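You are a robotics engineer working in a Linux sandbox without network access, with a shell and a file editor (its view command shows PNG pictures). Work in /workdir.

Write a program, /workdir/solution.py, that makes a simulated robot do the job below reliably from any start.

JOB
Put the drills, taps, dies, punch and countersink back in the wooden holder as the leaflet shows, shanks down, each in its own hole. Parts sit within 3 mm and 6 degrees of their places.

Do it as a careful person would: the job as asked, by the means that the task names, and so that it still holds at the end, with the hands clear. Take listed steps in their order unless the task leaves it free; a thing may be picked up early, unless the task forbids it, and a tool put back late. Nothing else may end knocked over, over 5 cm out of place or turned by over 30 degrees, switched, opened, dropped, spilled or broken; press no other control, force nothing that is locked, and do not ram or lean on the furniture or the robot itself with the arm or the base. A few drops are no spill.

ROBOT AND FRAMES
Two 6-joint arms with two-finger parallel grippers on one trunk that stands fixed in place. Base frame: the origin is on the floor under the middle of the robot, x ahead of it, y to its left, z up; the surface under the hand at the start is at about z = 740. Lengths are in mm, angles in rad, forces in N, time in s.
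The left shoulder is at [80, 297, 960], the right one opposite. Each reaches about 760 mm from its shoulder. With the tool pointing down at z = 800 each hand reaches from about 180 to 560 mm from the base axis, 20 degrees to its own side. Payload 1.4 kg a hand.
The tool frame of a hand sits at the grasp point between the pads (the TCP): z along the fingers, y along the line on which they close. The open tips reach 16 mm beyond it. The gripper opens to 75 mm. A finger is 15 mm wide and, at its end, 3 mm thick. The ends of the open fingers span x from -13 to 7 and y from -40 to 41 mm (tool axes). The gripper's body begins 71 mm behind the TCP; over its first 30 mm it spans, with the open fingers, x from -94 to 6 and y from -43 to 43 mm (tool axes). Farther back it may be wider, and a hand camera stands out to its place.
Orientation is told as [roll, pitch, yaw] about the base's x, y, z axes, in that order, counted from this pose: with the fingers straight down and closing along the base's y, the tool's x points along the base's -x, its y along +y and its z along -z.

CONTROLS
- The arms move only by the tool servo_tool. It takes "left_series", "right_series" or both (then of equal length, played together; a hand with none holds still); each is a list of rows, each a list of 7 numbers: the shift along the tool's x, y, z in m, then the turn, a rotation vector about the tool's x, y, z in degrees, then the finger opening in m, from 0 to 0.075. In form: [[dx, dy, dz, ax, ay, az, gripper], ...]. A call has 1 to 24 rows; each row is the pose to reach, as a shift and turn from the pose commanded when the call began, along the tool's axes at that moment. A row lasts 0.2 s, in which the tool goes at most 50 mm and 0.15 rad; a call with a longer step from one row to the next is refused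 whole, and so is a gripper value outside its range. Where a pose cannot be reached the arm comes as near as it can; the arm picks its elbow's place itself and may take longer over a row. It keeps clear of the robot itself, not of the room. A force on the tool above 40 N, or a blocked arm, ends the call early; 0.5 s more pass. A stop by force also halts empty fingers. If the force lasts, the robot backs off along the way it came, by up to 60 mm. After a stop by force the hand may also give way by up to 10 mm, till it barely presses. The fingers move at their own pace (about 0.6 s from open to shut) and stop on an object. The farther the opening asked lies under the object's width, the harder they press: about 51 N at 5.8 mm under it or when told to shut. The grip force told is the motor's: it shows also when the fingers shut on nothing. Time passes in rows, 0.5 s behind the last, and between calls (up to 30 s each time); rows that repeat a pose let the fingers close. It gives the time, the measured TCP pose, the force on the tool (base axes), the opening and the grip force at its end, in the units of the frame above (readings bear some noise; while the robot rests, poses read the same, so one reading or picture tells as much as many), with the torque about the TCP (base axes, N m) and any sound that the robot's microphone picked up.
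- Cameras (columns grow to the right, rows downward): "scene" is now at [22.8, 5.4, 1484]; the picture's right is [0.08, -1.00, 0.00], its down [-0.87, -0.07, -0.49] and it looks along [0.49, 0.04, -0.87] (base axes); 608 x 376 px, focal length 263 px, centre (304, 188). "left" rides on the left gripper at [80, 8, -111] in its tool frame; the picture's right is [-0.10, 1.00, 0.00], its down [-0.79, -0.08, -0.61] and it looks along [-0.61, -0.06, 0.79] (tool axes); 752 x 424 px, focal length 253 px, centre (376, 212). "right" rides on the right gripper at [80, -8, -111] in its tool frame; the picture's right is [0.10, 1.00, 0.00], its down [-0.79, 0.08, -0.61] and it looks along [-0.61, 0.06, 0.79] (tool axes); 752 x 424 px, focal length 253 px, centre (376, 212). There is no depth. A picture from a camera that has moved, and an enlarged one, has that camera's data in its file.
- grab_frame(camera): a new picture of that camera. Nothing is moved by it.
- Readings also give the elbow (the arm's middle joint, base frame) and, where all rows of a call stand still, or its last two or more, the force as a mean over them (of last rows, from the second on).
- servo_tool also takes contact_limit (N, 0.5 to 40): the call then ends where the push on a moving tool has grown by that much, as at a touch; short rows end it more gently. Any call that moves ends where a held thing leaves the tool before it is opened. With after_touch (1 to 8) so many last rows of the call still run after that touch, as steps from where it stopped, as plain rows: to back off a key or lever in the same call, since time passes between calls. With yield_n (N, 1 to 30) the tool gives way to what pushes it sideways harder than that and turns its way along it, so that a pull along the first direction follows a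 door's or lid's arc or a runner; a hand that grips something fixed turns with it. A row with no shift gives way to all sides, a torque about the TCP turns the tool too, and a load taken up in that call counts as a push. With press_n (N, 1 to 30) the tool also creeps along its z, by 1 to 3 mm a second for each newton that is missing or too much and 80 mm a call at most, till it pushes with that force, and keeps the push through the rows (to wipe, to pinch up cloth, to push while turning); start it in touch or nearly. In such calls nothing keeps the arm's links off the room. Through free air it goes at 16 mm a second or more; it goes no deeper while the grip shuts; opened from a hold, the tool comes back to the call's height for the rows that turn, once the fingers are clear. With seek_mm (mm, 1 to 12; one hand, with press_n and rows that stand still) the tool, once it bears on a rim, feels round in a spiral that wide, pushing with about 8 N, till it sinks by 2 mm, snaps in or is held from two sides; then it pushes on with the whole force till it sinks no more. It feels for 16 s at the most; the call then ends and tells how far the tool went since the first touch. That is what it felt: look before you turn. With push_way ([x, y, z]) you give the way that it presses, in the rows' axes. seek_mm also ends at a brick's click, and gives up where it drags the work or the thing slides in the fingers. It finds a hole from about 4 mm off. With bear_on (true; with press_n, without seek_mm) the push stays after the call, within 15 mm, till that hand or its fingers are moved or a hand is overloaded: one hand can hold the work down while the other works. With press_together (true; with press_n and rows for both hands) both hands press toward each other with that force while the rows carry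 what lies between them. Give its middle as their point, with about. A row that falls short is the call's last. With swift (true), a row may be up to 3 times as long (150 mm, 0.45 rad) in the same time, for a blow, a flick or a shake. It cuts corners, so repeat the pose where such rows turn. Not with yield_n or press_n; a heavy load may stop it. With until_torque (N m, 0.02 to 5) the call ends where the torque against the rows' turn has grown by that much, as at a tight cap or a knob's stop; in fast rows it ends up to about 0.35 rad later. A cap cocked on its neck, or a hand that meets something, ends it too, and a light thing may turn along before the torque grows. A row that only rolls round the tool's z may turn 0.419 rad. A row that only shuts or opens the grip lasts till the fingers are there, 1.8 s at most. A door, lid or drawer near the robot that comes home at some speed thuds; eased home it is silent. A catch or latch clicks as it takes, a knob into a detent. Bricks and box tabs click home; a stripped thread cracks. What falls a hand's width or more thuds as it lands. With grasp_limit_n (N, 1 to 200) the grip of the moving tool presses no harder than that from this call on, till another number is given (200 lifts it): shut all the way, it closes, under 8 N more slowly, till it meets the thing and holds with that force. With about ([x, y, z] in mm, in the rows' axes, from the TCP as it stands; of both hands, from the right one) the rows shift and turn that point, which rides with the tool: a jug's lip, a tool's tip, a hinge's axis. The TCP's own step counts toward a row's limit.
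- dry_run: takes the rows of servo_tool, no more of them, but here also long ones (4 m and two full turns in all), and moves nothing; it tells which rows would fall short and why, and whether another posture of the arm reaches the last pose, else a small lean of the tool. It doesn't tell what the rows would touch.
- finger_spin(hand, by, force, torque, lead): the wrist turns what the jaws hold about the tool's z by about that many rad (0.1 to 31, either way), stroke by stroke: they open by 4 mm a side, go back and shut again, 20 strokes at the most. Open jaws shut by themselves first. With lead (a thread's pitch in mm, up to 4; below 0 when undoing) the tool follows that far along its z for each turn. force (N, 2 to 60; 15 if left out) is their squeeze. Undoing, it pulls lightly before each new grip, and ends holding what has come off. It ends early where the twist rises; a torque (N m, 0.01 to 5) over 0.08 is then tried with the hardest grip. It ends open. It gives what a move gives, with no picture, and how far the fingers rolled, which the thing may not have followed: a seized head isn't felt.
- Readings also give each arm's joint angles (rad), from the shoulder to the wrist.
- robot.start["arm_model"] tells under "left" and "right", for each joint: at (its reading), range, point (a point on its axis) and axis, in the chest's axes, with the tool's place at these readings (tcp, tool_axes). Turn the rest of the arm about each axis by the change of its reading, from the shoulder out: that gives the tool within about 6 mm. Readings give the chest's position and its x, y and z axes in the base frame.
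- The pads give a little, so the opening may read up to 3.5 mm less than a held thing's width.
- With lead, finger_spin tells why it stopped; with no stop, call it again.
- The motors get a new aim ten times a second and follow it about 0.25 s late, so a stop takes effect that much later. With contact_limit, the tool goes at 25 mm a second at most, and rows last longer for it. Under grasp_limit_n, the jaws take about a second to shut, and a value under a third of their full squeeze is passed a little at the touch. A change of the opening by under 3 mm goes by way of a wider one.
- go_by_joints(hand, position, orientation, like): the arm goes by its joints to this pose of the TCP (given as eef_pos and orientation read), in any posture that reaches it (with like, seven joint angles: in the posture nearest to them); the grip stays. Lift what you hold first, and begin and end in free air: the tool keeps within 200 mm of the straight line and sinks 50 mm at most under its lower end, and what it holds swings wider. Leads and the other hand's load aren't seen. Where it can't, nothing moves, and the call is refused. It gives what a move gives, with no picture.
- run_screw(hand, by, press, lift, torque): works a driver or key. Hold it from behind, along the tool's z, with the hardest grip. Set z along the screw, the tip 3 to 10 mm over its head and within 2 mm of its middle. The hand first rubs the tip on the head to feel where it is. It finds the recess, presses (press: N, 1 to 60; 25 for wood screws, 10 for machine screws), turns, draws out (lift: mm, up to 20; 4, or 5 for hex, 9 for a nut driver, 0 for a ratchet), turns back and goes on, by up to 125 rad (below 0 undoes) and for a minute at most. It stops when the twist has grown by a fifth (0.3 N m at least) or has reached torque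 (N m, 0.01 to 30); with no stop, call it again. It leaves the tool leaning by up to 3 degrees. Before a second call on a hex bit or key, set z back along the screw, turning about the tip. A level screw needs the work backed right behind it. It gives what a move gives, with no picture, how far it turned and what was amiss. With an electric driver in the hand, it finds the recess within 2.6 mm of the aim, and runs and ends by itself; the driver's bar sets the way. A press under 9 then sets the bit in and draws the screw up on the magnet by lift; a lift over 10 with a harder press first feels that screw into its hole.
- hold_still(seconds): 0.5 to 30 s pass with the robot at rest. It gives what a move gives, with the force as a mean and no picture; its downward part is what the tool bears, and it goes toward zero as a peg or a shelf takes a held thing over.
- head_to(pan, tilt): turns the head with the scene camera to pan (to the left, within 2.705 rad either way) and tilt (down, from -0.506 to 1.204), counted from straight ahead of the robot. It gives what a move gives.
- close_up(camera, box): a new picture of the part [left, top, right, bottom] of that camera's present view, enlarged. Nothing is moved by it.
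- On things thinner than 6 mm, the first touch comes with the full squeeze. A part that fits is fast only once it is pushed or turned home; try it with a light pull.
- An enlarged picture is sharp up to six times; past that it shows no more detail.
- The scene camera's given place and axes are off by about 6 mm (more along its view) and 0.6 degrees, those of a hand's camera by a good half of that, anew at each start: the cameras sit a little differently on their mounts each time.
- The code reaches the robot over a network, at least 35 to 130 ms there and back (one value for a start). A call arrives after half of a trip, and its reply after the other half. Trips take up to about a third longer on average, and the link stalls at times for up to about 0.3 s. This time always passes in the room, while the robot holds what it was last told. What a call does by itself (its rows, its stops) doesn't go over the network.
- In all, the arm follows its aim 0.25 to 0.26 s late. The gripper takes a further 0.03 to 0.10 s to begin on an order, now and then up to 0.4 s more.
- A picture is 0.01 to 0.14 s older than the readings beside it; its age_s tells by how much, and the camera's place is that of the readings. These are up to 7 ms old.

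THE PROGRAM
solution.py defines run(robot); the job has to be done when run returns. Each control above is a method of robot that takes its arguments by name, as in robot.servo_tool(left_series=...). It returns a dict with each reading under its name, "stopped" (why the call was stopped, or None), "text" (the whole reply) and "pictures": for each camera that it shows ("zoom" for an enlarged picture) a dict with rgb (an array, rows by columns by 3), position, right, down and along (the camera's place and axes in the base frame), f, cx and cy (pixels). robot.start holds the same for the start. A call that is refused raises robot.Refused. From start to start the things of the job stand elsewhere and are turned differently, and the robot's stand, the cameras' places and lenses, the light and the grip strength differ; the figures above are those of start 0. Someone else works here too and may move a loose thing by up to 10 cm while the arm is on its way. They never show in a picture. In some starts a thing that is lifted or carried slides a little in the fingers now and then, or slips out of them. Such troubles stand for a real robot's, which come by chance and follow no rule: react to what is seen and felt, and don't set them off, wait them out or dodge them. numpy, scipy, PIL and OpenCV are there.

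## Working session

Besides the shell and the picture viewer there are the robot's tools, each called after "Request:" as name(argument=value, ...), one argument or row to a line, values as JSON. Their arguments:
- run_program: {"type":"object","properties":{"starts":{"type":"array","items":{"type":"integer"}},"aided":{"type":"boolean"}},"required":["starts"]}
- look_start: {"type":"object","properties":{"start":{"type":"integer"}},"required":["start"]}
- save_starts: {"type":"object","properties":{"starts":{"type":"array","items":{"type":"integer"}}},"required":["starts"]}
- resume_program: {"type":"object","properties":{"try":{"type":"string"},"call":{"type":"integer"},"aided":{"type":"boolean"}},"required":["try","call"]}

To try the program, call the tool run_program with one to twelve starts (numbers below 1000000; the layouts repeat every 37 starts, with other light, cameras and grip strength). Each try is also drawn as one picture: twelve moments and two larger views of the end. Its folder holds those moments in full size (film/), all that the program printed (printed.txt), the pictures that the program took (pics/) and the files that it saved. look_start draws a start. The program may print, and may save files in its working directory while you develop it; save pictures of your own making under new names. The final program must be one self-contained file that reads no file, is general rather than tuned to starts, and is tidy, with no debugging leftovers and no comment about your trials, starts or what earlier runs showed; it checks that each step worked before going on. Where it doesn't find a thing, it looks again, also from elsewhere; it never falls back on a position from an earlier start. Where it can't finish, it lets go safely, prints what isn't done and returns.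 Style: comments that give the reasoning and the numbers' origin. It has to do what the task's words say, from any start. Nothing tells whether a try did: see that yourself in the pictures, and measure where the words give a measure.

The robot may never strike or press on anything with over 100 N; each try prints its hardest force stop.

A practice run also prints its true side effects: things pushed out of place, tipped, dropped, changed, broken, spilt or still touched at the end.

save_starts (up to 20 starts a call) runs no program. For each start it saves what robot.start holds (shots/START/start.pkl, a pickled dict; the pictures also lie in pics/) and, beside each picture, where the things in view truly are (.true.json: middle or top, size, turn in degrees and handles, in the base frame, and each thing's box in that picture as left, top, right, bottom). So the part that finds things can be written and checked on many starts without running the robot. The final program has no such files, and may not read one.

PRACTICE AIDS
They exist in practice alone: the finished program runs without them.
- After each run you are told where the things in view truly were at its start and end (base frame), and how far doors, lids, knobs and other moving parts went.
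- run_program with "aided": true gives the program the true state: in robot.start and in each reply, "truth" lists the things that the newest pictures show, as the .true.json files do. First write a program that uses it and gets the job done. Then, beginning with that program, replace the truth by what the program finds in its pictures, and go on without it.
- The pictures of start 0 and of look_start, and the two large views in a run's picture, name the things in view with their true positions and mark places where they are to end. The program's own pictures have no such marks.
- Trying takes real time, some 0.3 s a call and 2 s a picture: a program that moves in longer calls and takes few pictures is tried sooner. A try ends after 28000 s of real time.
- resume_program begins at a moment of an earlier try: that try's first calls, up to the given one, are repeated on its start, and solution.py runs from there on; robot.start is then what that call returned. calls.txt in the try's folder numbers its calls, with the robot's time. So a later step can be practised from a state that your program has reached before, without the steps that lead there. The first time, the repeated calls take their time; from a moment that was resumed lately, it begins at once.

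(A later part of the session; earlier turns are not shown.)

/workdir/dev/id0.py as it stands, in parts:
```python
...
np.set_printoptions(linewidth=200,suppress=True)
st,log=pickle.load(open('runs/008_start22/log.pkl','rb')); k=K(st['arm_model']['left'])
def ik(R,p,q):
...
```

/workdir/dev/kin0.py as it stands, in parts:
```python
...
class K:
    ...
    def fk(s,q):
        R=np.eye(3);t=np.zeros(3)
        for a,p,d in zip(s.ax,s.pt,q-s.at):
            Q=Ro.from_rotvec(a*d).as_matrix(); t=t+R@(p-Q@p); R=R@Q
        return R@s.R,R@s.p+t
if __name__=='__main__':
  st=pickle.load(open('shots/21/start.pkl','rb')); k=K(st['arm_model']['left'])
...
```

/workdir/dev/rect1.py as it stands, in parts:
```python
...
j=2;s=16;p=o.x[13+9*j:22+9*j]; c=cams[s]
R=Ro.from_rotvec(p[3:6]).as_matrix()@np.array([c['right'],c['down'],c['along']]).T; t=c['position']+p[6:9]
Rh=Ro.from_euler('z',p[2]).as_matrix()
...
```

View /workdir/dev/m.png

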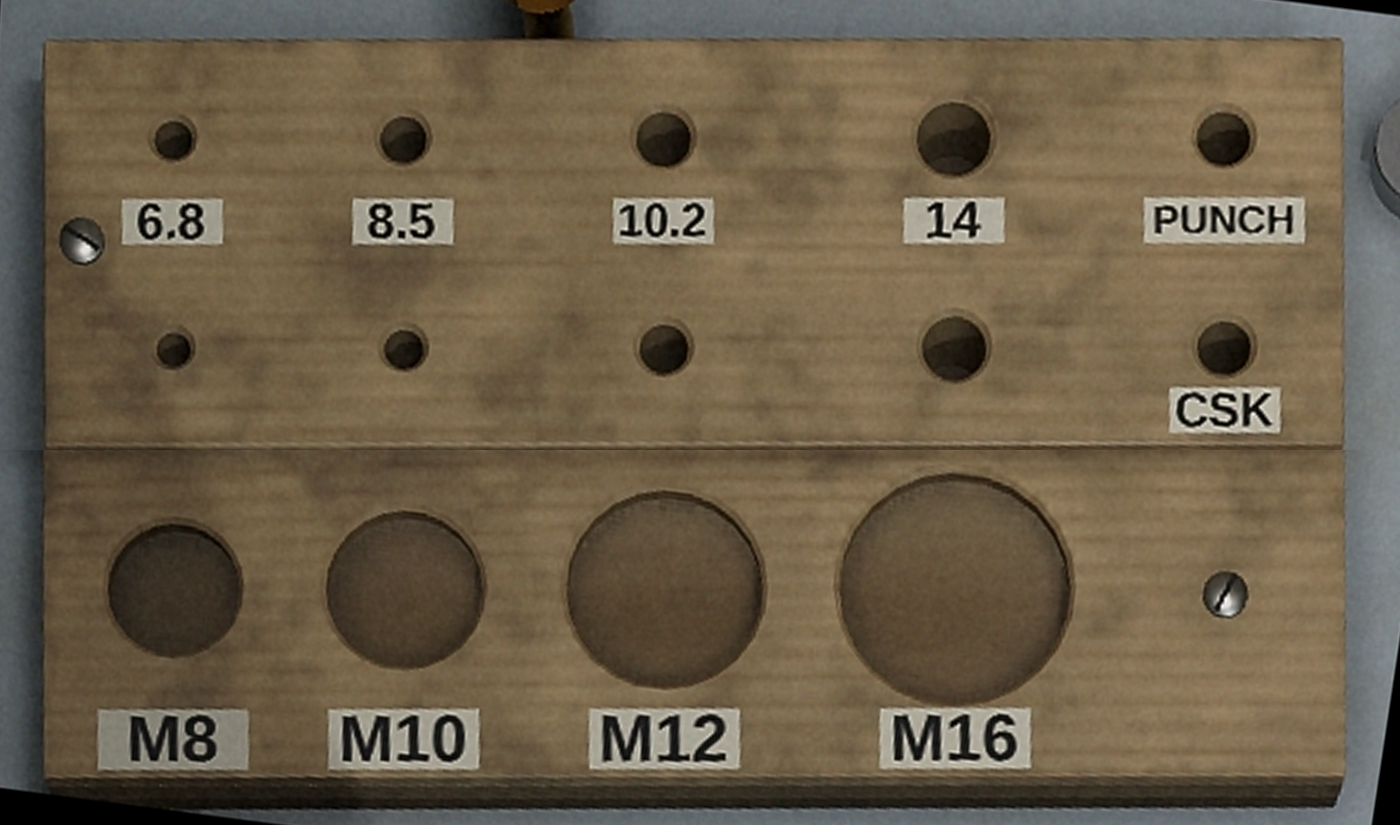

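```bash
cd /workdir; mkdir -p dev/src
cat > dev/src/10_geometry.py <<'E'
import numpy as np
import cv2
from scipy.optimize import least_squares
from scipy.spatial.transform import Rotation

UP = np.array([0.0, 0.0, 1.0])
TOOL_DOWN = np.diag([-1.0, 1.0, -1.0])      # the tool's axes at orientation zero


# ---------------------------------------------------------------------------------------
# Poses: 4 x 4 matrices, lengths in mm
# ---------------------------------------------------------------------------------------

def frame(axes=None, origin=(0, 0, 0)):
    pose = np.eye(4)
    if axes is not None:
        pose[:3, :3] = axes
    pose[:3, 3] = origin
    return pose


def turn(vector):
    return cv2.Rodrigues(np.asarray(vector, float))[0]


def turn_vector(axes):
    return Rotation.from_matrix(axes).as_rotvec()


def inverse(pose):
    return frame(pose[:3, :3].T, -pose[:3, :3].T @ pose[:3, 3])


def carry(pose, points):
    return np.asarray(points, float) @ pose[:3, :3].T + pose[:3, 3]


def flat_frame(x, y, z, yaw):
    return frame(turn([0, 0, yaw]), (x, y, z))


def yaw_of(pose):
    return np.arctan2(pose[1, 0], pose[0, 0])


def nudged(pose, step):
    """The pose shifted by step[:3] and turned about its origin by step[3:] (base axes)."""
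    return frame(turn(step[3:]) @ pose[:3, :3], pose[:3, 3] + step[:3])


def offset(pose, target):
    """The step that nudged() needs to take pose to target."""
    return np.r_[target[:3, 3] - pose[:3, 3], turn_vector(target[:3, :3] @ pose[:3, :3].T)]


def shifted(pose, shift):
    return frame(pose[:3, :3], pose[:3, 3] + shift)


def hand_axes(heading, lean):
    """Tool axes with level jaws: the fingers lean by `lean` degrees from straight down
    toward `heading` (degrees from the base's x); the camera trails behind them."""
    return turn([0, 0, np.radians(heading)]) @ turn([0, -np.radians(lean), 0]) @ TOOL_DOWN


def unit(vectors):
    return vectors / np.maximum(np.linalg.norm(vectors, axis=-1, keepdims=True), 1e-9)


def norm(vector):
    return float(np.linalg.norm(vector))


E
cat > dev/src/30_edges.py <<'E'
# ---------------------------------------------------------------------------------------
# Pictures, and fitting known edges to them
# ---------------------------------------------------------------------------------------

LIGHT, BLUE, WARM = 0, 1, 2     # channels: brightness, blue (paper on wood), red less blue


class View:
    """A picture with its lens. `camera` is the camera's pose, as told until it is fitted."""

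    def __init__(self, picture):
        self.rgb = picture["rgb"].astype(np.float32)
        self.size = np.array(self.rgb.shape[1::-1])
        self.f = picture["f"]
        self.centre = np.array([picture["cx"], picture["cy"]]) - 0.5    # in array indices
        axes = np.array([picture["right"], picture["down"], picture["along"]]).T
        self.camera = frame(Rotation.from_matrix(axes).as_matrix(), picture["position"])
        smooth = cv2.GaussianBlur(self.rgb, (0, 0), 0.7)
        self.channels = np.dstack([smooth.mean(axis=2), smooth[..., 2],
                                   smooth[..., 0] - smooth[..., 2]])

    def project(self, points, camera=None):
        """Pixels of the points; those behind the lens are sent far outside the picture."""
        camera = self.camera if camera is None else camera
        local = (points - camera[:3, 3]) @ camera[:3, :3]
        pixels = self.centre + self.f * local[..., :2] / np.maximum(local[..., 2:], 1.0)
        return np.where(local[..., 2:] > 15, pixels, -1e4)

    def rays(self, pixels):
        flat = (np.asarray(pixels, float) - self.centre) / self.f
        return unit(np.concatenate([flat, np.ones_like(flat[..., :1])], -1)) @ self.camera[:3, :3].T

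    def shows(self, pixels, margin=2):
        return np.all((pixels >= margin) & (pixels < self.size - 1 - margin), axis=-1)

    def sample(self, image, pixels):
        grid = pixels.astype(np.float32).reshape(len(pixels), -1, 2)
        values = cv2.remap(image, grid, None, cv2.INTER_LINEAR, borderMode=cv2.BORDER_REPLICATE)
        return values.reshape(pixels.shape[:-1] + image.shape[2:])


class Edges:
    """Points on a thing's edges, each with the edge's direction, the way to its inner side,
    the channel that shows it and whether that rises (1), falls (-1) or does either (0)
    toward the inside."""

    def __init__(self, rows=()):
        self.rows = np.vstack([np.zeros((0, 12)), *rows])
        self.points, self.along, self.inward = np.split(self.rows[:, :9], 3, axis=1)
        self.channel = self.rows[:, 9].astype(int)
        self.rise, self.weight = self.rows[:, 10], self.rows[:, 11]

    def __len__(self):
        return len(self.rows)

    def __add__(self, other):
        return Edges([self.rows, other.rows])

    def only(self, keep):
        return Edges([self.rows[keep]])

    def placed(self, pose):
        axes = pose[:3, :3].T
        return Edges([np.c_[carry(pose, self.points), self.along @ axes, self.inward @ axes,
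                            self.rows[:, 9:]]])


def edge_rows(points, along, inward, channel, rise, weight=1.0):
    same = np.ones((len(points), 1))
    return np.c_[points, same * along, same * inward, same * [channel, rise, weight]]


def line_edge(start, end, inward, channel, rise, spacing=2.5, weight=1.0):
    start, end = np.asarray(start, float), np.asarray(end, float)
    count = max(2, int(norm(end - start) / spacing))
    share = (np.arange(count)[:, None] + 1.0) / (count + 1)      # corners are left out
    return edge_rows(start + share * (end - start), unit(end - start), inward, channel, rise, weight)


def circle_edge(centre, radius, channel, rise, count=16, weight=1.0):
    angle = np.arange(count) * 2 * np.pi / count
    out = np.c_[np.cos(angle), np.sin(angle), np.zeros(count)]
    return edge_rows(centre + radius * out, np.cross(UP, out), -out, channel, rise, weight)


def edge_pixels(view, edges, camera=None):
    """Where the edge points fall in the picture, and the inward normals there."""
    pixels = view.project(edges.points, camera)
    along = view.project(edges.points + 0.1 * edges.along, camera) - pixels
    inward = view.project(edges.points + 0.1 * edges.inward, camera) - pixels
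    normals = unit(along[:, ::-1] * [1, -1])
    return pixels, normals * np.where(np.sum(normals * inward, 1) < 0, -1, 1)[:, None]


def edge_contrast(view, edges, pixels, normals, steps):
    """Slope of each edge's channel across it at the steps, relative to the brightness there,
    so that light and shade count alike."""
    spots = pixels[:, None] + steps[None, :, None] * normals[:, None]
    ahead = view.sample(view.channels, spots + 0.75 * normals[:, None])
    behind = view.sample(view.channels, spots - 0.75 * normals[:, None])
    slope = np.take_along_axis(ahead - behind, edges.channel[:, None, None], 2)[..., 0]
    slope = np.where(edges.rise[:, None] == 0, np.abs(slope), slope * edges.rise[:, None])
    return slope / (ahead[..., LIGHT].mean(axis=1, keepdims=True) + 20)


def find_edges(view, edges, reach, camera=None):
    """Search `reach` pixels to both sides of each edge point. Gives the pixels found, the
    normals, and weights that are zero where nothing shows."""
    pixels, normals = edge_pixels(view, edges, camera)
    steps = np.arange(-reach - 0.5, reach + 0.51, 0.5)
    contrast = edge_contrast(view, edges, pixels, normals, steps)
    peak = (contrast[:, 1:-1] >= contrast[:, :-2]) & (contrast[:, 1:-1] > contrast[:, 2:])
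    favour = np.exp(-0.5 * (steps[1:-1] / reach) ** 2)
    best = np.argmax(np.where(peak, contrast[:, 1:-1] * favour, -1), axis=1)
    index = np.arange(len(best))
    before, top, after = (contrast[index, best + k] for k in range(3))
    fine = 0.25 * (before - after) / np.minimum(before - 2 * top + after, -1e-6)
    found = pixels + (steps[best + 1] + np.clip(fine, -0.25, 0.25))[:, None] * normals
    # Grain and wood figure give slopes up to about 0.03; true edges 0.1 and more.
    weights = np.clip((top - 0.03) / 0.09, 0, 1) * peak[index, best] * view.shows(found)
    return found, normals, weights * edges.weight


def fit_edges(view, edges, place, start, prior, reaches):
    """Fit parameters so that the edges meet the picture's. place(parameters) gives the
    camera's pose and the edges' pose; prior is the inverse covariance round `start`.
    Gives the parameters, the information that the picture adds, and the share of edge
    points that were met."""
    def camera_in_model(values):
        camera, pose = place(values)
        return inverse(pose) @ camera

    values, size = np.array(start, float), len(start)
    for reach in reaches:
        found, normals, weights = find_edges(view, edges, reach, camera_in_model(values))

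        def misses(trial):
            return np.sum((view.project(edges.points, camera_in_model(trial)) - found) * normals, 1)

        for _ in range(3):
            miss = misses(values)
            slopes = np.array([misses(values + 1e-4 * e) - miss for e in np.eye(size)]).T / 1e-4
            robust = weights / (1 + (miss / (0.3 * reach)) ** 2) ** 2
            # Neighbouring points err alike, so each counts as good to one pixel only.
            information = slopes.T @ (robust[:, None] * slopes)
            values -= np.linalg.solve(information + prior,
                                      slopes.T @ (robust * miss) + prior @ (values - start))
    met = np.sum((np.abs(misses(values)) < 0.5 * reaches[-1]) * weights) / edges.weight.sum()
    return values, information, met


E
cat > dev/build.sh <<'E'
#!/bin/bash
cd /workdir; cat dev/src/*.py > dev/lib.py; cp dev/lib.py solution.py
[ -n "$1" ] && cat "$1" >> solution.py
python3 -m py_compile solution.py
E
chmod +x dev/build.sh; dev/build.sh
cat > dev/ba1.py <<'E'
import sys;sys.path.insert(0,'/workdir/dev')
from lib import *
import pickle,json
np.set_printoptions(linewidth=200,suppress=True,precision=2)
names='c1 c2 c3 c4 xD xM zU zL yl yr xb xs xf lx lw lh pw cx cw mx mw mh cham clear pclear pch'.split()
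q0=np.array([-46,-98,-156,-210,42,-48,28,16,26,-234,62,-20,-86,26,20,9,32,-12,22,-78,30,12,1,.8,1.2,1.])
def model(q,eye):
    P=dict(zip(names,q)); cols=np.r_[0,q[:4]]; rows=[]; g=[]
    def add(r,k): rows.append(r); g.extend([k]*len(r))
    def label(x,y,z,w,h,n):
        for s in (-1,1):
            add(line_edge((x+s*h/2,y-w/2,z),(x+s*h/2,y+w/2,z),(-s,0,0),BLUE,1,w/(n+.5)),0)
            add(line_edge((x-h/2,y+s*w/2,z),(x+h/2,y+s*w/2,z),(0,-s,0),BLUE,1,h/4.5),0)
    for i in range(4): label(P['lx'],cols[i],P['zU'],P['lw'],P['lh'],8); label(P['mx'],cols[i],P['zL'],P['mw'],P['mh'],10)
    label(P['lx'],cols[4],P['zU'],P['pw'],P['lh'],10);label(P['cx'],cols[4],P['zU'],P['cw'],P['lh'],8)
    for x,ds in ((P['xD'],(6.8,8.5,10.2,14,10)),(0,(6,7,9,12,10))):
        for y,d in zip(cols,ds): add(circle_edge((x,y,P['zU']-P['cham']),(d+P['clear'])/2,LIGHT,-1),1+(x==0))
    for y,d in zip(cols,(25,30,38,45)): add(circle_edge((P['xM'],y,P['zL']-P['pch']),(d+P['pclear'])/2,LIGHT,-1,24),3)
    for (xa,xb,z) in ((P['xs'],P['xb'],P['zU']),(P['xf'],P['xs'],P['zL'])):
        for y,s in ((P['yl'],1),(P['yr'],-1)):
            sil=(eye[1]-y)*s<0
            add(line_edge((xa,y,z),(xb,y,z),(0,-s,0),WARM if sil else LIGHT,1,(xb-xa)/12.5),4+(not sil))
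    for x,s,z in ((P['xb'],1,P['zU']),(P['xs'],-1,P['zU']),(P['xf'],-1,P['zL'])):
        sil=(eye[0]-x)*s<0
        add(line_edge((x,P['yl'],z),(x,P['yr'],z),(-s,0,0),WARM if sil else LIGHT,1,(P['yl']-P['yr'])/30.5),4+(not sil))
    return Edges(rows),np.array(g)
def coarse(v,E,H):
    E=E.placed(H); best=(-1,)
    gx=cv2.Sobel(v.channels,-1,1,0)/8;gy=cv2.Sobel(v.channels,-1,0,1)/8
    n=cv2.GaussianBlur(v.channels[...,0],(0,0),3)[...,None]+20
    gx=cv2.GaussianBlur(gx/n,(0,0),1);gy=cv2.GaussianBlur(gy/n,(0,0),1)
    for rz in np.radians([-4,-2,0,2,4]):
      for rx in np.radians(np.arange(-6,6.1,.5)):
        for ry in np.radians(np.arange(-6,6.1,.5)):
            C=nudged(v.camera,np.r_[0,0,0,v.camera[:3,:3]@[rx,ry,rz]])
            if best[0]==-1: _,nn=edge_pixels(v,E,v.camera)
            px=v.project(E.points,C); ok=v.shows(px); i=np.round(px[ok]).astype(int); c=E.channel[ok]
            s=np.sum(np.clip((gx[i[:,1],i[:,0],c]*nn[ok,0]+gy[i[:,1],i[:,0],c]*nn[ok,1])*E.rise[ok],-.05,.05))
            if s>best[0]: best=(s,C)
    return best[1]
if __name__=='__main__':
    st,log=pickle.load(open('runs/008_start22/log.pkl','rb'))
    H=flat_frame(538,140,740,0); V=[]
    for e in log:
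        if not e['pics']: continue
        v=View(e['pics'][0]); told=v.camera.copy()
        E,g=model(q0,carry(inverse(H),told[:3,3])); C=coarse(v,E,H)
        x,I,met=fit_edges(v,E.only(v.shows(v.project(carry(H,E.points),C))),lambda x:(nudged(C,x),H),np.zeros(6),np.diag([1/100]*3+[400]*3),(8,6,5,4,3,2,2,1.5))
        v.camera=nudged(C,x); e['cam']=v.camera; e['told']=told; e['met']=met
        o=offset(told,v.camera); print(e['h'],e['tag'],e['p'].round(),o[:3],np.degrees(o[3:]),round(met,2))
        if met>.4 and (e['tag']=='' ):
            V.append(v)
            for p in e['pics'][1:]:
                z=View(p); z.camera=v.camera; V.append(z)
    pickle.dump((st,log),open('dev/log22.pkl','wb'))
E
time python3 dev/ba1.py
```

```text
left  [420. 300. 930.] [-6.58  3.31  0.98] [ 0.57  3.7  -0.52] 0.88
left  [500. 305. 900.] [-7.74  3.18 -0.47] [ 0.61  3.88 -0.44] 0.9
left  [520. 200. 920.] [-8.83  7.21 -1.61] [1.84 3.56 0.04] 0.93
left  [545.  80. 850.] [-7.67 10.97 -2.29] [ 2.76  3.   -0.1 ] 0.94
left  [545.  80. 850.] [-7.62 10.66 -2.4 ] [ 2.81  3.05 -0.07] 0.93
left id [542.  80. 847.] [-7.41 10.88 -2.31] [ 2.8   3.12 -0.11] 0.93
left id [537.  80. 842.] [-7.71 10.77 -1.96] [ 2.81  3.05 -0.11] 0.94
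left id [532.  81. 836.] [-7.16 10.57 -1.63] [ 2.83  3.02 -0.09] 0.91
left id [537.  80. 842.] [-7.61  9.97 -2.09] [ 2.85  3.08 -0.15] 0.92
left id [542.  80. 847.] [-8.38  8.82 -2.02] [ 2.92  3.08 -0.25] 0.92
left id [548.  80. 853.] [-8.6   8.19 -2.48] [ 2.94  3.08 -0.29] 0.95
left id [553.  80. 859.] [-8.8   8.26 -3.02] [ 2.92  3.15 -0.24] 0.94
left id [557.  80. 864.] [-9.37  8.36 -3.41] [ 2.91  3.15 -0.22] 0.94
left id [553.  80. 859.] [-8.57  9.47 -3.13] [ 2.8   3.12 -0.19] 0.94
left id [548.  80. 853.] [-8.19 10.68 -2.82] [ 2.81  3.12 -0.06] 0.93
left id [542.  80. 847.] [-7.61 10.94 -2.46] [ 2.79  3.1  -0.08] 0.93
left  [578. -70. 835.] [-0.59 -2.44 -5.54] [ 8.21 -1.44  5.74] 0.19
left id [576. -70. 831.] [ 0.71 -1.72  1.77] [ 2.93  6.82 -1.26] 0.18
left id [570. -69. 824.] [-0.33 -0.31  2.81] [ 2.88  6.77 -1.52] 0.18
left id [565. -69. 817.] [-0.53  0.37  4.25] [ 2.92  6.84 -1.57] 0.16
left id [570. -69. 824.] [-1.57 -0.6   3.23] [ 2.89  6.68 -1.7 ] 0.19
left id [576. -70. 831.] [-0.75  0.15  4.1 ] [ 2.51  7.46 -2.35] 0.19
left id [580. -70. 839.] [ 0.12 -0.58 -2.74] [ 8.56 -0.2   4.08] 0.2
left id [585. -70. 846.] [ 0.01 -5.29 -5.98] [ 9.04 -1.03  4.94] 0.16
left id [590. -71. 854.] [ 0.21  0.09 -1.72] [8.6  0.13 3.8 ] 0.18
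left id [585. -70. 846.] [ 0.2   1.31 -1.49] [ 8.32 -0.08  4.1 ] 0.18
left id [580. -70. 839.] [-0.93 -1.85 -5.69] [ 0.36  4.37 -5.58] 0.14
left id [576. -70. 831.] [ 0.59 -0.69  2.15] [ 2.83  6.94 -1.5 ] 0.18
left  [480.  60. 840.] [-6.58  8.42 -0.72] [ 3.16  2.86 -0.53] 0.69
left  [430. 100. 860.] [-3.76  6.94 -2.59] [ 2.65  2.85 -0.78] 0.76
left  [470.  60. 880.] [ 5.67 -5.8   0.85] [-3.19  5.21 -3.39] 0.28
right  [480. -40. 860.] [-12.95  -0.51  -4.77] [-0.43 -0.51  0.63] 0.7
right  [560.  30. 850.] [-13.14  -1.05  -6.28] [-0.96 -0.69  0.28] 0.86
right  [480. -60. 900.] [-10.25   4.14  -3.14] [-0.59 -0.48  0.69] 0.73
right  [ 400. -100.  950.] [-14.54   1.32  -5.23] [ 0.07 -0.46  1.22] 0.65
real	0m14.256s
user	0m13.715s
sys	0m0.449s
```

```bash
cd /workdir; cat > dev/ba2.py <<'E'
import sys;sys.path.insert(0,'/workdir/dev')
from ba1 import *
from kin0 import K
st,log=pickle.load(open('dev/log22.pkl','rb'))
H=flat_frame(538,140,740,0); ks={h:K(st['arm_model'][h]) for h in ('left','right')}
L=[e for e in log if e['pics']]
def pred(e,x):
    h=e['h']; y=x[3+12*(h=='right'):][:12]; q=np.array(e['r'][h+'_joint angles'])[[0,1,3,4,5,6]]
    A=frame(*ks[h].fk(q));B=frame(*ks[h].fk(q+y[:6]))
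    return H@inverse(flat_frame(538+x[0],140+x[1],740,x[2]))@B@inverse(A)@e['told']@frame(turn(y[9:]),y[6:9])
sig=np.r_[20,20,.05,np.tile([.03]*6+[2.5]*3+[.005]*3,2)]
for it in range(2):
    G=[e for e in L if e['met']>.5]
    o=least_squares(lambda x:np.r_[np.concatenate([offset(pred(e,x),e['cam'])/[1,1,1,.003,.003,.003]*(.3 if e['tag'] else 1) for e in G]),x/sig],np.zeros(27),x_scale=sig)
    for e in L:
        if e['met']<.5:
            v=View(e['pics'][0]);C=pred(e,o.x);E,g=model(q0,carry(inverse(H),C[:3,3]))
            x,I,e['met']=fit_edges(v,E.only(v.shows(v.project(carry(H,E.points),C))),lambda x:(nudged(C,x),H),np.zeros(6),np.diag([1/9]*3+[4000]*3),(8,6,5,4,3,2,2,1.5)); e['cam']=nudged(C,x)
print(o.x[:3]);
for y in o.x[3:].reshape(2,12): print(np.degrees(y[:6]),y[6:9],np.degrees(y[9:]))
for e in L[:6]+L[16:]:
    d=offset(pred(e,o.x),e['cam']); print(e['h'],e['tag'],e['p'].round(),d[:3],np.degrees(d[3:]),round(e['met'],2))
pickle.dump((st,log),open('dev/log22b.pkl','wb'))
V=[]
for e in L:
    if e['tag']=='' and e['met']>.5:
        for p in e['pics']:
            z=View(p); z.camera=inverse(H)@e['cam']; V.append(z)
import io,contextlib
with contextlib.redirect_stdout(io.StringIO()): import ba0
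for j,s in enumerate(ba0.obs):
    p=ba0.o.x[13+9*j:22+9*j]; c=dict(ba0.cams[s]); c['rgb']=cv2.imread(f'runs/005_start{s}/pics/001_zoom.png')[...,::-1]; v=View(c)
    v.camera=inverse(flat_frame(p[0],p[1],740,p[2]))@nudged(v.camera,np.r_[p[6:9],p[3:6]]); V.append(v)
q=q0.copy()
for it in range(6):
    A=np.eye(len(q))*.01;A[3,3]=1e6;A[6,6]=1e6;b=-A@(q-q0); st_=[]
    for v in V:
        C=v.camera;E,g=model(q,C[:3,3]); keep=v.shows(v.project(E.points)); E=E.only(keep); g=g[keep]
        x,I,met=fit_edges(v,E,lambda x:(nudged(C,x),np.eye(4)),np.zeros(6),np.diag([1/9]*3+[4000]*3),(3,2,1.5)); v.camera=C=nudged(C,x)
        f,n,w=find_edges(v,E,1.5)
        def m(q,x): return np.sum((v.project(model(q,C[:3,3])[0].points[keep],nudged(C,x))-f)*n,1)
        r=m(q,np.zeros(6)); w=w/(1+(r/.5)**2)**2
        Jq=np.array([m(q+1e-4*e,np.zeros(6))-r for e in np.eye(len(q))]).T/1e-4; Jx=np.array([m(q,1e-5*e)-r for e in np.eye(6)]).T/1e-5
        Jq=Jq-Jx@np.linalg.solve(Jx.T@(w[:,None]*Jx),Jx.T@(w[:,None]*Jq))
        A+=Jq.T@(w[:,None]*Jq); b-=Jq.T@(w*r); st_.append(np.c_[g,r,w])
    q+=np.linalg.solve(A,b)
print({k:round(float(a),2) for k,a in zip(names,q)})
S=np.vstack(st_)
for k in range(6):
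    s=S[S[:,0]==k]; print(k,len(s),s[:,2].mean().round(2),np.average(s[:,1],weights=s[:,2]).round(2),np.sqrt(np.average(s[:,1]**2,weights=s[:,2])).round(2))
E
time python3 dev/ba2.py
```

```text
[ 2.86 13.28  0.04]
[-2.43  0.52  1.1   2.28  1.27 -0.76] [-4.56  1.03 -1.63] [ 0.01 -0.33 -0.05]
[ 1.86  1.07 -0.51 -0.86  0.67 -1.2 ] [-2.18  0.58 -1.6 ] [0.12 0.22 0.21]
left  [420. 300. 930.] [-0.09 -0.85 -0.17] [-0.52 -0.24 -0.04] 0.88
left  [500. 305. 900.] [ 0.72 -1.21  0.45] [-0.58 -0.07 -0.14] 0.9
left  [520. 200. 920.] [ 0.05 -0.01  0.47] [-0.18 -0.04  0.22] 0.93
left  [545.  80. 850.] [0.71 0.91 0.63] [-0.01 -0.07  0.06] 0.94
left  [545.  80. 850.] [0.76 0.58 0.5 ] [ 0.04 -0.02  0.08] 0.93
left id [542.  80. 847.] [0.92 0.8  0.44] [0.02 0.05 0.06] 0.93
left  [578. -70. 835.] [0.06 1.59 0.26] [ 0.28  0.02 -0.01] 0.81
left id [576. -70. 831.] [0.38 1.85 0.05] [ 0.36 -0.04 -0.06] 0.8
left id [570. -69. 824.] [0.67 1.83 0.08] [ 0.4   0.04 -0.17] 0.83
left id [565. -69. 817.] [1.09 1.89 0.2 ] [ 0.38 -0.02 -0.15] 0.85
left id [570. -69. 824.] [ 0.24  0.99 -0.1 ] [ 0.42  0.03 -0.2 ] 0.84
left id [576. -70. 831.] [-1.06 -0.63 -0.18] [ 0.5   0.02 -0.26] 0.82
left id [580. -70. 839.] [-1.07 -0.67 -0.44] [ 0.38 -0.   -0.33] 0.81
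left id [585. -70. 846.] [-1.41 -0.52 -0.37] [ 0.46  0.09 -0.33] 0.8
left id [590. -71. 854.] [ 0.37 -0.02 -0.82] [ 0.08  0.34 -0.7 ] 0.78
left id [585. -70. 846.] [-0.96 -0.28  0.17] [ 0.4  -0.07 -0.18] 0.79
left id [580. -70. 839.] [ 0.51  1.41 -0.3 ] [ 0.36  0.01 -0.08] 0.79
left id [576. -70. 831.] [ 0.55  1.78 -0.03] [ 0.35 -0.05 -0.07] 0.81
left  [480.  60. 840.] [-0.79 -1.44 -1.15] [ 0.25 -0.02 -0.03] 0.69
left  [430. 100. 860.] [-1.06 -0.75 -0.78] [ 0.2  -0.15 -0.11] 0.76
left  [470.  60. 880.] [-0.36  0.19 -0.08] [ 0.23 -0.21  0.23] 0.8
right  [480. -40. 860.] [ 0.15 -0.79  0.29] [ 0.08 -0.03 -0.11] 0.7
right  [560.  30. 850.] [-0.07 -0.79 -0.96] [-0.2   0.01 -0.18] 0.86
right  [480. -60. 900.] [0.13 1.33 0.85] [-0.02  0.09 -0.14] 0.73
right  [ 400. -100.  950.] [-0.38  0.86 -0.12] [ 0.25 -0.04  0.33] 0.65
{'c1': -46.03, 'c2': -98.02, 'c3': -156.03, 'c4': -210.0, 'xD': 42.07, 'xM': -47.95, 'zU': 28.0, 'zL': 15.8, 'yl': 25.75, 'yr': -233.86, 'xb': 61.57, 'xs': -20.1, 'xf': -86.05, 'lx': 25.28, 'lw': 20.16, 'lh': 9.35, 'pw': 32.21, 'cx': -12.83, 'cw': 22.21, 'mx': -78.22, 'mw': 30.13, 'mh': 12.18, 'cham': 1.13, 'clear': 0.72, 'pclear': 1.47, 'pch': 1.03}
0 4582 0.63 0.04 0.21
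1 1437 0.64 -0.03 0.19
2 1446 0.65 -0.02 0.2
3 1722 0.65 0.01 0.21
4 1140 0.67 -0.05 0.18
5 1266 0.46 0.02 0.25
real	0m14.377s
user	0m14.659s
sys	0m0.291s
```

```bash
cd /workdir
cat > dev/id1.py <<'E'
import sys;sys.path.insert(0,'/workdir/dev')
from lib import *
import pickle
np.set_printoptions(linewidth=200,suppress=True,precision=1)
st,log=pickle.load(open('dev/log22b.pkl','rb'))
from kin0 import K
k=K(st['arm_model']['left'])
def read(e): return frame(Rotation.from_euler('xyz',e['r']['left_orientation']).as_matrix()@TOOL_DOWN,e['r']['left_eef_pos'])
for i0 in (5,28):
    e0=log[i0]; az=np.arctan2(e0['p'][1]-300,e0['p'][0]-60); A=turn([0,0,-az])
    t0=e0['cam']@inverse(e0['told'])@read(e0)
    for e in log[i0:i0+23]:
        s=''
        if e['pics']: s=A@((e['cam']@inverse(e['told'])@read(e))[:3,3]-t0[:3,3])
        print('cmd',A@(e['p']-e0['p']),'read',A@(read(e)[:3,3]-read(e0)[:3,3]),'true',s,[int(1000*(a-b)) for a,b in zip(e['r']['left_joint angles'],e0['r']['left_joint angles'])])
E
python3 dev/id1.py
```

```text
cmd [0. 0. 0.] read [0. 0. 0.] true [0. 0. 0.] [0, 0, 0, 0, 0, 0, 0]
cmd [-2.3 -1.  -2.8] read [-1.7 -0.  -2.8] true [-1.8  0.2 -2.8] [4, 6, 0, -3, 9, 8, 3]
cmd [-4.7 -2.  -5.6] read [-3.8 -0.1 -4.7] true  [4, 11, 0, -8, 23, 7, 7]
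cmd [-7.1 -2.9 -8.3] read [-5.  -0.7 -6.6] true [-5.4 -0.7 -5.9] [7, 14, 0, -8, 26, 15, 12]
cmd [ -9.5  -3.9 -11. ] read [-6.6 -1.6 -8.9] true  [7, 18, 0, -8, 30, 15, 17]
cmd [-11.9  -4.8 -13.7] read [-10.8  -2.5 -13.2] true [-10.8  -2.2 -12.1] [11, 20, 0, 2, 35, 22, 20]
cmd [ -9.5  -3.9 -11. ] read [-10.7  -2.6 -13. ] true  [11, 20, 0, 2, 35, 22, 20]
cmd [-7.1 -2.9 -8.3] read [ -7.3  -0.7 -12.4] true [ -7.4  -1.3 -11.9] [7, 21, 0, -2, 23, 21, 19]
cmd [-4.7 -2.  -5.6] read [ -6.3  -1.1 -10.1] true  [9, 21, 0, -8, 28, 21, 13]
cmd [-2.3 -1.  -2.8] read [-4.4 -0.2 -7.9] true [-4.7 -2.4 -7.4] [7, 21, 0, -14, 28, 21, 10]
cmd [0. 0. 0.] read [-1.7  0.2 -6.8] true  [5, 20, 0, -14, 17, 15, 7]
cmd [2.3 1.  2.8] read [-0.1  0.9 -6.4] true [-0.2 -2.1 -6.6] [4, 21, 0, -14, 12, 12, 3]
cmd [4.6 2.  5.7] read [ 0.5  1.6 -5.2] true  [0, 20, 0, -18, 12, 7, -2]
cmd [6.9 3.  8.6] read [ 2.7  2.6 -4.1] true [ 2.3 -0.3 -5. ] [-3, 18, 0, -18, 5, -2, -9]
cmd [ 9.1  4.1 11.5] read [ 7.3  4.2 -0.6] true  [-7, 18, 0, -28, -7, -4, -16]
cmd [11.4  5.1 14.5] read [ 7.9  5.9 -0.6] true [ 7.2  2.8 -2. ] [-12, 18, 0, -26, -9, -14, -20]
cmd [ 9.1  4.1 11.5] read [ 7.6  5.4 -0.9] true  [-10, 18, 0, -26, -9, -12, -20]
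cmd [6.9 3.  8.6] read [ 6.   4.8 -2.4] true [ 5.6  3.1 -3.3] [-10, 20, 0, -24, -5, -12, -18]
cmd [4.6 2.  5.7] read [ 2.6  3.6 -4.1] true  [-7, 18, 0, -18, 5, -10, -16]
cmd [2.3 1.  2.8] read [ 3.1  3.6 -4.1] true [ 2.5  3.4 -4.7] [-5, 20, 0, -18, 3, -6, -14]
cmd [0. 0. 0.] read [ 1.   2.8 -5.3] true  [-5, 20, 0, -16, 9, -4, -7]
cmd [-2.3 -1.  -2.8] read [-1.7  1.3 -6.6] true [-2.   1.6 -6.6] [-2, 20, 0, -14, 17, 0, -2]
cmd [-4.7 -2.  -5.6] read [-3.9 -0.2 -7.4] true  [2, 20, 0, -14, 26, 5, 5]
cmd [0. 0. 0.] read [0. 0. 0.] true [0. 0. 0.] [0, 0, 0, 0, 0, 0, 0]
cmd [-2.1 -1.3 -3.7] read [ 2.9 -1.3  1.6] true [ 3.1 -0.9  1.2] [2, 3, 0, -9, -4, 0, 0]
cmd [-4.3 -2.6 -7.3] read [ 1.  -3.7 -2.6] true  [7, 7, 0, -3, -3, 8, 4]
cmd [ -6.5  -3.8 -10.9] read [-1.6 -4.6 -6.7] true [-1.5 -4.3 -6.9] [9, 9, 0, 2, 0, 8, 9]
cmd [ -8.7  -5.1 -14.5] read [-3.  -5.2 -8.8] true  [10, 10, 0, 2, 6, 16, 9]
cmd [-11.   -6.3 -18.1] read [ -4.8  -6.3 -11.6] true [ -4.5  -5.6 -11.3] [14, 14, 0, 4, 11, 20, 16]
cmd [ -8.7  -5.1 -14.5] read [ -5.   -5.9 -12.1] true  [12, 12, 0, 7, 7, 18, 14]
cmd [ -6.5  -3.8 -10.9] read [ -4.5  -5.1 -11.6] true [ -4.4  -5.7 -11.8] [12, 12, 0, 7, 6, 18, 14]
cmd [-4.3 -2.6 -7.3] read [ -3.5  -3.9 -11.1] true  [9, 12, 0, 9, 0, 16, 11]
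cmd [-2.1 -1.3 -3.7] read [-0.1 -3.1 -4.7] true [ 0.1 -6.  -5.4] [7, 10, 0, -7, 2, 10, 7]
cmd [0. 0. 0.] read [ 1.1 -3.5 -4.1] true  [7, 10, 0, -7, -3, 6, 6]
cmd [2.1 1.3 3.7] read [ 3.7 -2.8 -2.7] true [ 4.1 -5.9 -3.7] [7, 12, 0, -7, -14, 6, -1]
cmd [4.2 2.6 7.4] read [ 5.7 -1.   1.7] true  [2, 10, 0, -17, -11, 0, -5]
cmd [ 6.2  3.9 11.2] read [ 8.6 -0.3  4.5] true [ 8.8 -3.5  2.9] [-2, 9, 0, -17, -25, -9, -10]
cmd [ 8.3  5.3 14.9] read [10.   0.8  5.6] true  [-2, 9, 0, -17, -32, -9, -17]
cmd [10.2  6.6 18.7] read [9.9 2.4 5.2] true [11.2 -0.5  3.1] [-7, 9, 0, -16, -34, -16, -19]
cmd [ 8.3  5.3 14.9] read [10.8  0.9  6.3] true  [-4, 9, 0, -17, -35, -14, -17]
cmd [ 6.2  3.9 11.2] read [9.5 2.2 4.5] true [10.  -0.3  3.7] [-7, 10, 0, -17, -32, -14, -19]
cmd [4.2 2.6 7.4] read [8.  0.1 3.7] true  [-2, 10, 0, -17, -23, -9, -13]
cmd [2.1 1.3 3.7] read [ 5.2  0.  -0.7] true [ 5.6  0.  -1.7] [0, 10, 0, -9, -20, -3, -12]
cmd [0. 0. 0.] read [ 5.1 -0.5 -1.2] true  [0, 12, 0, -10, -20, -5, -5]
cmd [-2.1 -1.3 -3.7] read [ 3.1 -2.  -2.6] true [ 3.4 -1.6 -3. ] [3, 12, 0, -9, -9, 4, -1]
cmd [-4.3 -2.6 -7.3] read [ 1.2 -2.7 -4.2] true  [5, 12, 0, -10, 0, 4, 4]
```

```bash
cd /workdir; cat > solution.py <<'E'
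import numpy as np, json, cv2, time, pickle, sys
sys.path.insert(0,'/workdir/dev')
from lib import *
from kin0 import K
np.set_printoptions(linewidth=200,suppress=True,precision=2)
def run(robot):
    st=robot.start; cmd={}; log=[]; rng=np.random.default_rng(0)
    def read(r,h='left'): return frame(Rotation.from_euler('xyz',r[h+'_orientation']).as_matrix()@TOOL_DOWN,r[h+'_eef_pos'])
    for h in ('left','right'): cmd[h]=read(st,h)
    k=K(st['arm_model']['left'])
    def play(poses,h='left',g=.01,**kw):
        rows=[]
        for T in poses:
            d=inverse(cmd[h])@T; rows.append([*map(float,d[:3,3]/1000),*map(float,np.degrees(turn_vector(d[:3,:3]))),g])
        r=robot.servo_tool(**{h+'_series':rows},**kw); cmd[h]=poses[-1]
        if r['stopped']: print(r['stopped'])
        return r
    def line(T,h='left',n=None):
        d=offset(cmd[h],T); n=n or int(max(1,np.ceil(norm(d[:3])/30),np.ceil(norm(d[3:])/.1)))
        return [nudged(cmd[h],d*(i+1)/n) for i in range(n)]
    play(line(frame(hand_axes(0,0),[280,-300,960]),'right'),'right')
    T0=frame(hand_axes(-25,30),[560,60,880]); r=play(line(T0)); q=np.array(r['left_joint angles'])[[0,1,3,4,5,6]]
    A=turn([0,0,np.radians(25)]); F0=frame(*k.fk(q))
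    def dq(T,d): return nudged(T,offset(F0,frame(*k.fk(q+d))))
    def stats(name,fn,n=12):
        E=[]
        for i in range(n):
            T=shifted(T0,rng.uniform(-4,4,3)); r=fn(T); e=offset(T,read(r)); E.append(np.r_[A@e[:3],np.degrees(A@e[3:])])
        print(name,'mean',np.mean(E,0),'sd',np.std(E,0))
    stats('single',lambda T:play([T]))
    stats('slow',lambda T:play(line(T,n=10)))
    stats('hold',lambda T:play([T]*10))
    def above(T):
        play([shifted(T,[0,8,25])]); return play(line(T,n=4))
    stats('above',above)
    def above2(T):
        play([shifted(T,[0,8,25])]); return play(line(T,n=16))
    stats('above slow',above2)
    band=np.array([8,20,12,8,10,8])*1e-3
    for amp,n,rep in ((2,8,1),(2,16,1),(1.5,10,2)):
        stats(f'dither{amp,n,rep}',lambda T:play([dq(T,band*amp*(1-i/n)*(-1)**i) for i in range(n) for _ in range(rep)]+[T]))
    for i in range(5):
        T=shifted(T0,rng.uniform(-4,4,3)); C=T; s=[]
        for j in range(8):
            e=offset(read(play([C])),T); s.append(A@e[:3]); C=shifted(C,.7*e[:3])
        print('iter',*[a.round(1) for a in s])
    for i in range(3):
        r=play([cmd['left']]); print(r['left_eef_pos'],r['left_force'])
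    r=robot.hold_still(seconds=3); print(r['left_eef_pos'],r['left_force'])
E
```

```text
(no output)
```

Request:
run_program(
  starts=[22],
)

```text
start 22: the program crashed; ended at 158 s after 87 calls; force stops 0; side effects: none; picture: runs/009_start22/film.png
truly, at the start (base frame, mm): smallest twist drill middle [582.0, 295.0, 782.0], turned -76.0 degrees; smallest thread tap middle [486.0, 315.0, 773.0], turned -36.0 degrees; small twist drill middle [496.0, 274.0, 784.0], turned 4.0 degrees; small thread tap middle [571.0, 336.0, 780.0], turned 44.0 degrees; large twist drill middle [614.0, 347.0, 789.0], turned 84.0 degrees; large thread tap middle [624.0, 306.0, 782.0], turned 124.0 degrees; largest twist drill middle [443.0, 304.0, 798.0], turned 164.0 degrees; largest thread tap middle [539.0, 285.0, 785.0], turned -156.0 degrees; red dot punch middle [529.0, 326.0, 789.0], turned -116.0 degrees; gold countersink middle [415.0, 149.0, 767.0], turned -94.0 degrees; smallest thread die middle [406.0, 22.0, 744.0], turned 67.0 degrees; small thread die middle [429.0, -170.0, 745.0], turned -30.0 degrees; large thread die middle [510.0, -131.0, 747.0], turned -170.0 degrees; largest thread die middle [409.0, -59.0, 749.0], turned 95.0 degrees; pin link middle [395.0, -378.0, 760.0], turned -83.0 degrees; roller link middle [420.0, -470.0, 754.0], turned -76.0 degrees
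truly, at the end (base frame, mm): smallest twist drill middle [582.0, 295.0, 782.0], turned -76.0 degrees; smallest thread tap middle [486.0, 315.0, 773.0], turned -36.0 degrees; small twist drill middle [496.0, 274.0, 784.0], turned 4.0 degrees; small thread tap middle [571.0, 336.0, 780.0], turned 44.0 degrees; large twist drill middle [614.0, 347.0, 789.0], turned 84.0 degrees; large thread tap middle [624.0, 306.0, 782.0], turned 124.0 degrees; largest twist drill middle [443.0, 304.0, 798.0], turned 164.0 degrees; largest thread tap middle [539.0, 285.0, 785.0], turned -156.0 degrees; red dot punch middle [529.0, 326.0, 789.0], turned -116.0 degrees; gold countersink middle [415.0, 149.0, 767.0], turned -94.0 degrees; smallest thread die middle [406.0, 22.0, 744.0], turned 67.0 degrees; small thread die middle [429.0, -170.0, 745.0], turned -30.0 degrees; large thread die middle [510.0, -131.0, 747.0], turned -170.0 degrees; largest thread die middle [409.0, -59.0, 749.0], turned 95.0 degrees; leaflet middle [693.0, -39.0, 887.0], turned -85.0 degrees; pin link middle [395.0, -378.0, 760.0], turned -83.0 degrees
single mean [-1.16  0.16 -1.64 -0.41  0.33  0.14] sd [2.12 1.11 7.35 0.09 0.94 0.11]
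slow mean [-1.1   0.49 -2.87 -0.27  0.33  0.03] sd [1.51 0.85 4.96 0.04 0.63 0.09]
hold mean [-1.39 -0.52 -1.12 -0.22  0.15  0.02] sd [1.41 0.86 5.05 0.04 0.65 0.07]
above mean [ 0.2   1.52  6.3  -0.11 -0.46 -0.18] sd [0.69 0.36 4.42 0.06 0.43 0.04]
above slow mean [-0.8   1.05  5.84 -0.06 -0.32 -0.18] sd [0.68 0.71 3.74 0.09 0.41 0.07]
Traceback (most recent call last):
  File "solution.py", line 41, in run
    stats(f'dither{amp,n,rep}',lambda T:play([dq(T,band*amp*(1-i/n)*(-1)**i) for i in range(n) for _ in range(rep)]+[T]))
    ~~~~~^^^^^^^^^^^^^^^^^^^^^^^^^^^^^^^^^^^^^^^^^^^^^^^^^^^^^^^^^^^^^^^^^^^^^^^^^^^^^^^^^^^^^^^^^^^^^^^^^^^^^^^^^^^^^^^^
  File "solution.py", line 28, in stats
    T=shifted(T0,rng.uniform(-4,4,3)); r=fn(T); e=offset(T,read(r)); E.append(np.r_[A@e[:3],np.degrees(A@e[3:])])
                                         ~~^^^
  File "solution.py", line 41, in <lambda>
    stats(f'dither{amp,n,rep}',lambda T:play([dq(T,band*amp*(1-i/n)*(-1)**i) for i in range(n) for _ in range(rep)]+[T]))
                                        ~~~~^^^^^^^^^^^^^^^^^^^^^^^^^^^^^^^^^^^^^^^^^^^^^^^^^^^^^^^^^^^^^^^^^^^^^^^^^^^^
  File "solution.py", line 15, in play
    r=robot.servo_tool(**{h+'_series':rows},**kw); cmd[h]=poses[-1]
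Refused: row 2 steps farther than a row can; nothing moved
```

```bash
cd /workdir; d=$(ls -d runs/*|tail -1); cat $d/printed.txt
```

```text
single mean [-1.16  0.16 -1.64 -0.41  0.33  0.14] sd [2.12 1.11 7.35 0.09 0.94 0.11]
slow mean [-1.1   0.49 -2.87 -0.27  0.33  0.03] sd [1.51 0.85 4.96 0.04 0.63 0.09]
hold mean [-1.39 -0.52 -1.12 -0.22  0.15  0.02] sd [1.41 0.86 5.05 0.04 0.65 0.07]
above mean [ 0.2   1.52  6.3  -0.11 -0.46 -0.18] sd [0.69 0.36 4.42 0.06 0.43 0.04]
above slow mean [-0.8   1.05  5.84 -0.06 -0.32 -0.18] sd [0.68 0.71 3.74 0.09 0.41 0.07]
Traceback (most recent call last):
  File "solution.py", line 41, in run
    stats(f'dither{amp,n,rep}',lambda T:play([dq(T,band*amp*(1-i/n)*(-1)**i) for i in range(n) for _ in range(rep)]+[T]))
    ~~~~~^^^^^^^^^^^^^^^^^^^^^^^^^^^^^^^^^^^^^^^^^^^^^^^^^^^^^^^^^^^^^^^^^^^^^^^^^^^^^^^^^^^^^^^^^^^^^^^^^^^^^^^^^^^^^^^^
  File "solution.py", line 28, in stats
    T=shifted(T0,rng.uniform(-4,4,3)); r=fn(T); e=offset(T,read(r)); E.append(np.r_[A@e[:3],np.degrees(A@e[3:])])
                                         ~~^^^
  File "solution.py", line 41, in <lambda>
    stats(f'dither{amp,n,rep}',lambda T:play([dq(T,band*amp*(1-i/n)*(-1)**i) for i in range(n) for _ in range(rep)]+[T]))
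                                        ~~~~^^^^^^^^^^^^^^^^^^^^^^^^^^^^^^^^^^^^^^^^^^^^^^^^^^^^^^^^^^^^^^^^^^^^^^^^^^^^
  File "solution.py", line 15, in play
    r=robot.servo_tool(**{h+'_series':rows},**kw); cmd[h]=poses[-1]
Refused: row 2 steps farther than a row can; nothing moved
```

```bash
cd /workdir; python3 - <<'E'
s=open('solution.py').read()
i=s.index("    stats('single'")
open('dev/exp_head.py','w').write(s[:i])
s=s[:i]+'''
    def show(tag,T,r): 
        e=offset(T,read(r)); qm=np.array(r['left_joint angles'])[[0,1,3,4,5,6]]
        print(tag,'tgt',(A@(T[:3,3]-T0[:3,3])).round(1),'err',(A@e[:3]).round(1),np.degrees(A@e[3:]).round(1),'q',(1000*(qm-q)).round(),A@r['left_force'])
    for i in range(4): show('same',T0,play([T0]))
    for i in range(8):
        T=shifted(T0,rng.uniform(-4,4,3)); show('rand',T,play([T]))
    for i in range(5):
        T=shifted(T0,[0,0,25]); show('up',T,play([T])); show('dn',T0,play(line(T0,n=4)))
    band=np.array([8,20,12,8,10,8])*1e-3
    for i in range(6):
        n=12;T=T0; show('dith',T,play([dq(T,band*[1,1,-1,1,1,1]*1.2*(1-i/n)*(-1)**i) for i in range(n)]+[T]))
    for i in range(3): show('still',T0,robot.hold_still(seconds=3))
'''
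open('solution.py','w').write(s)
E
```

```text
(no output)
```

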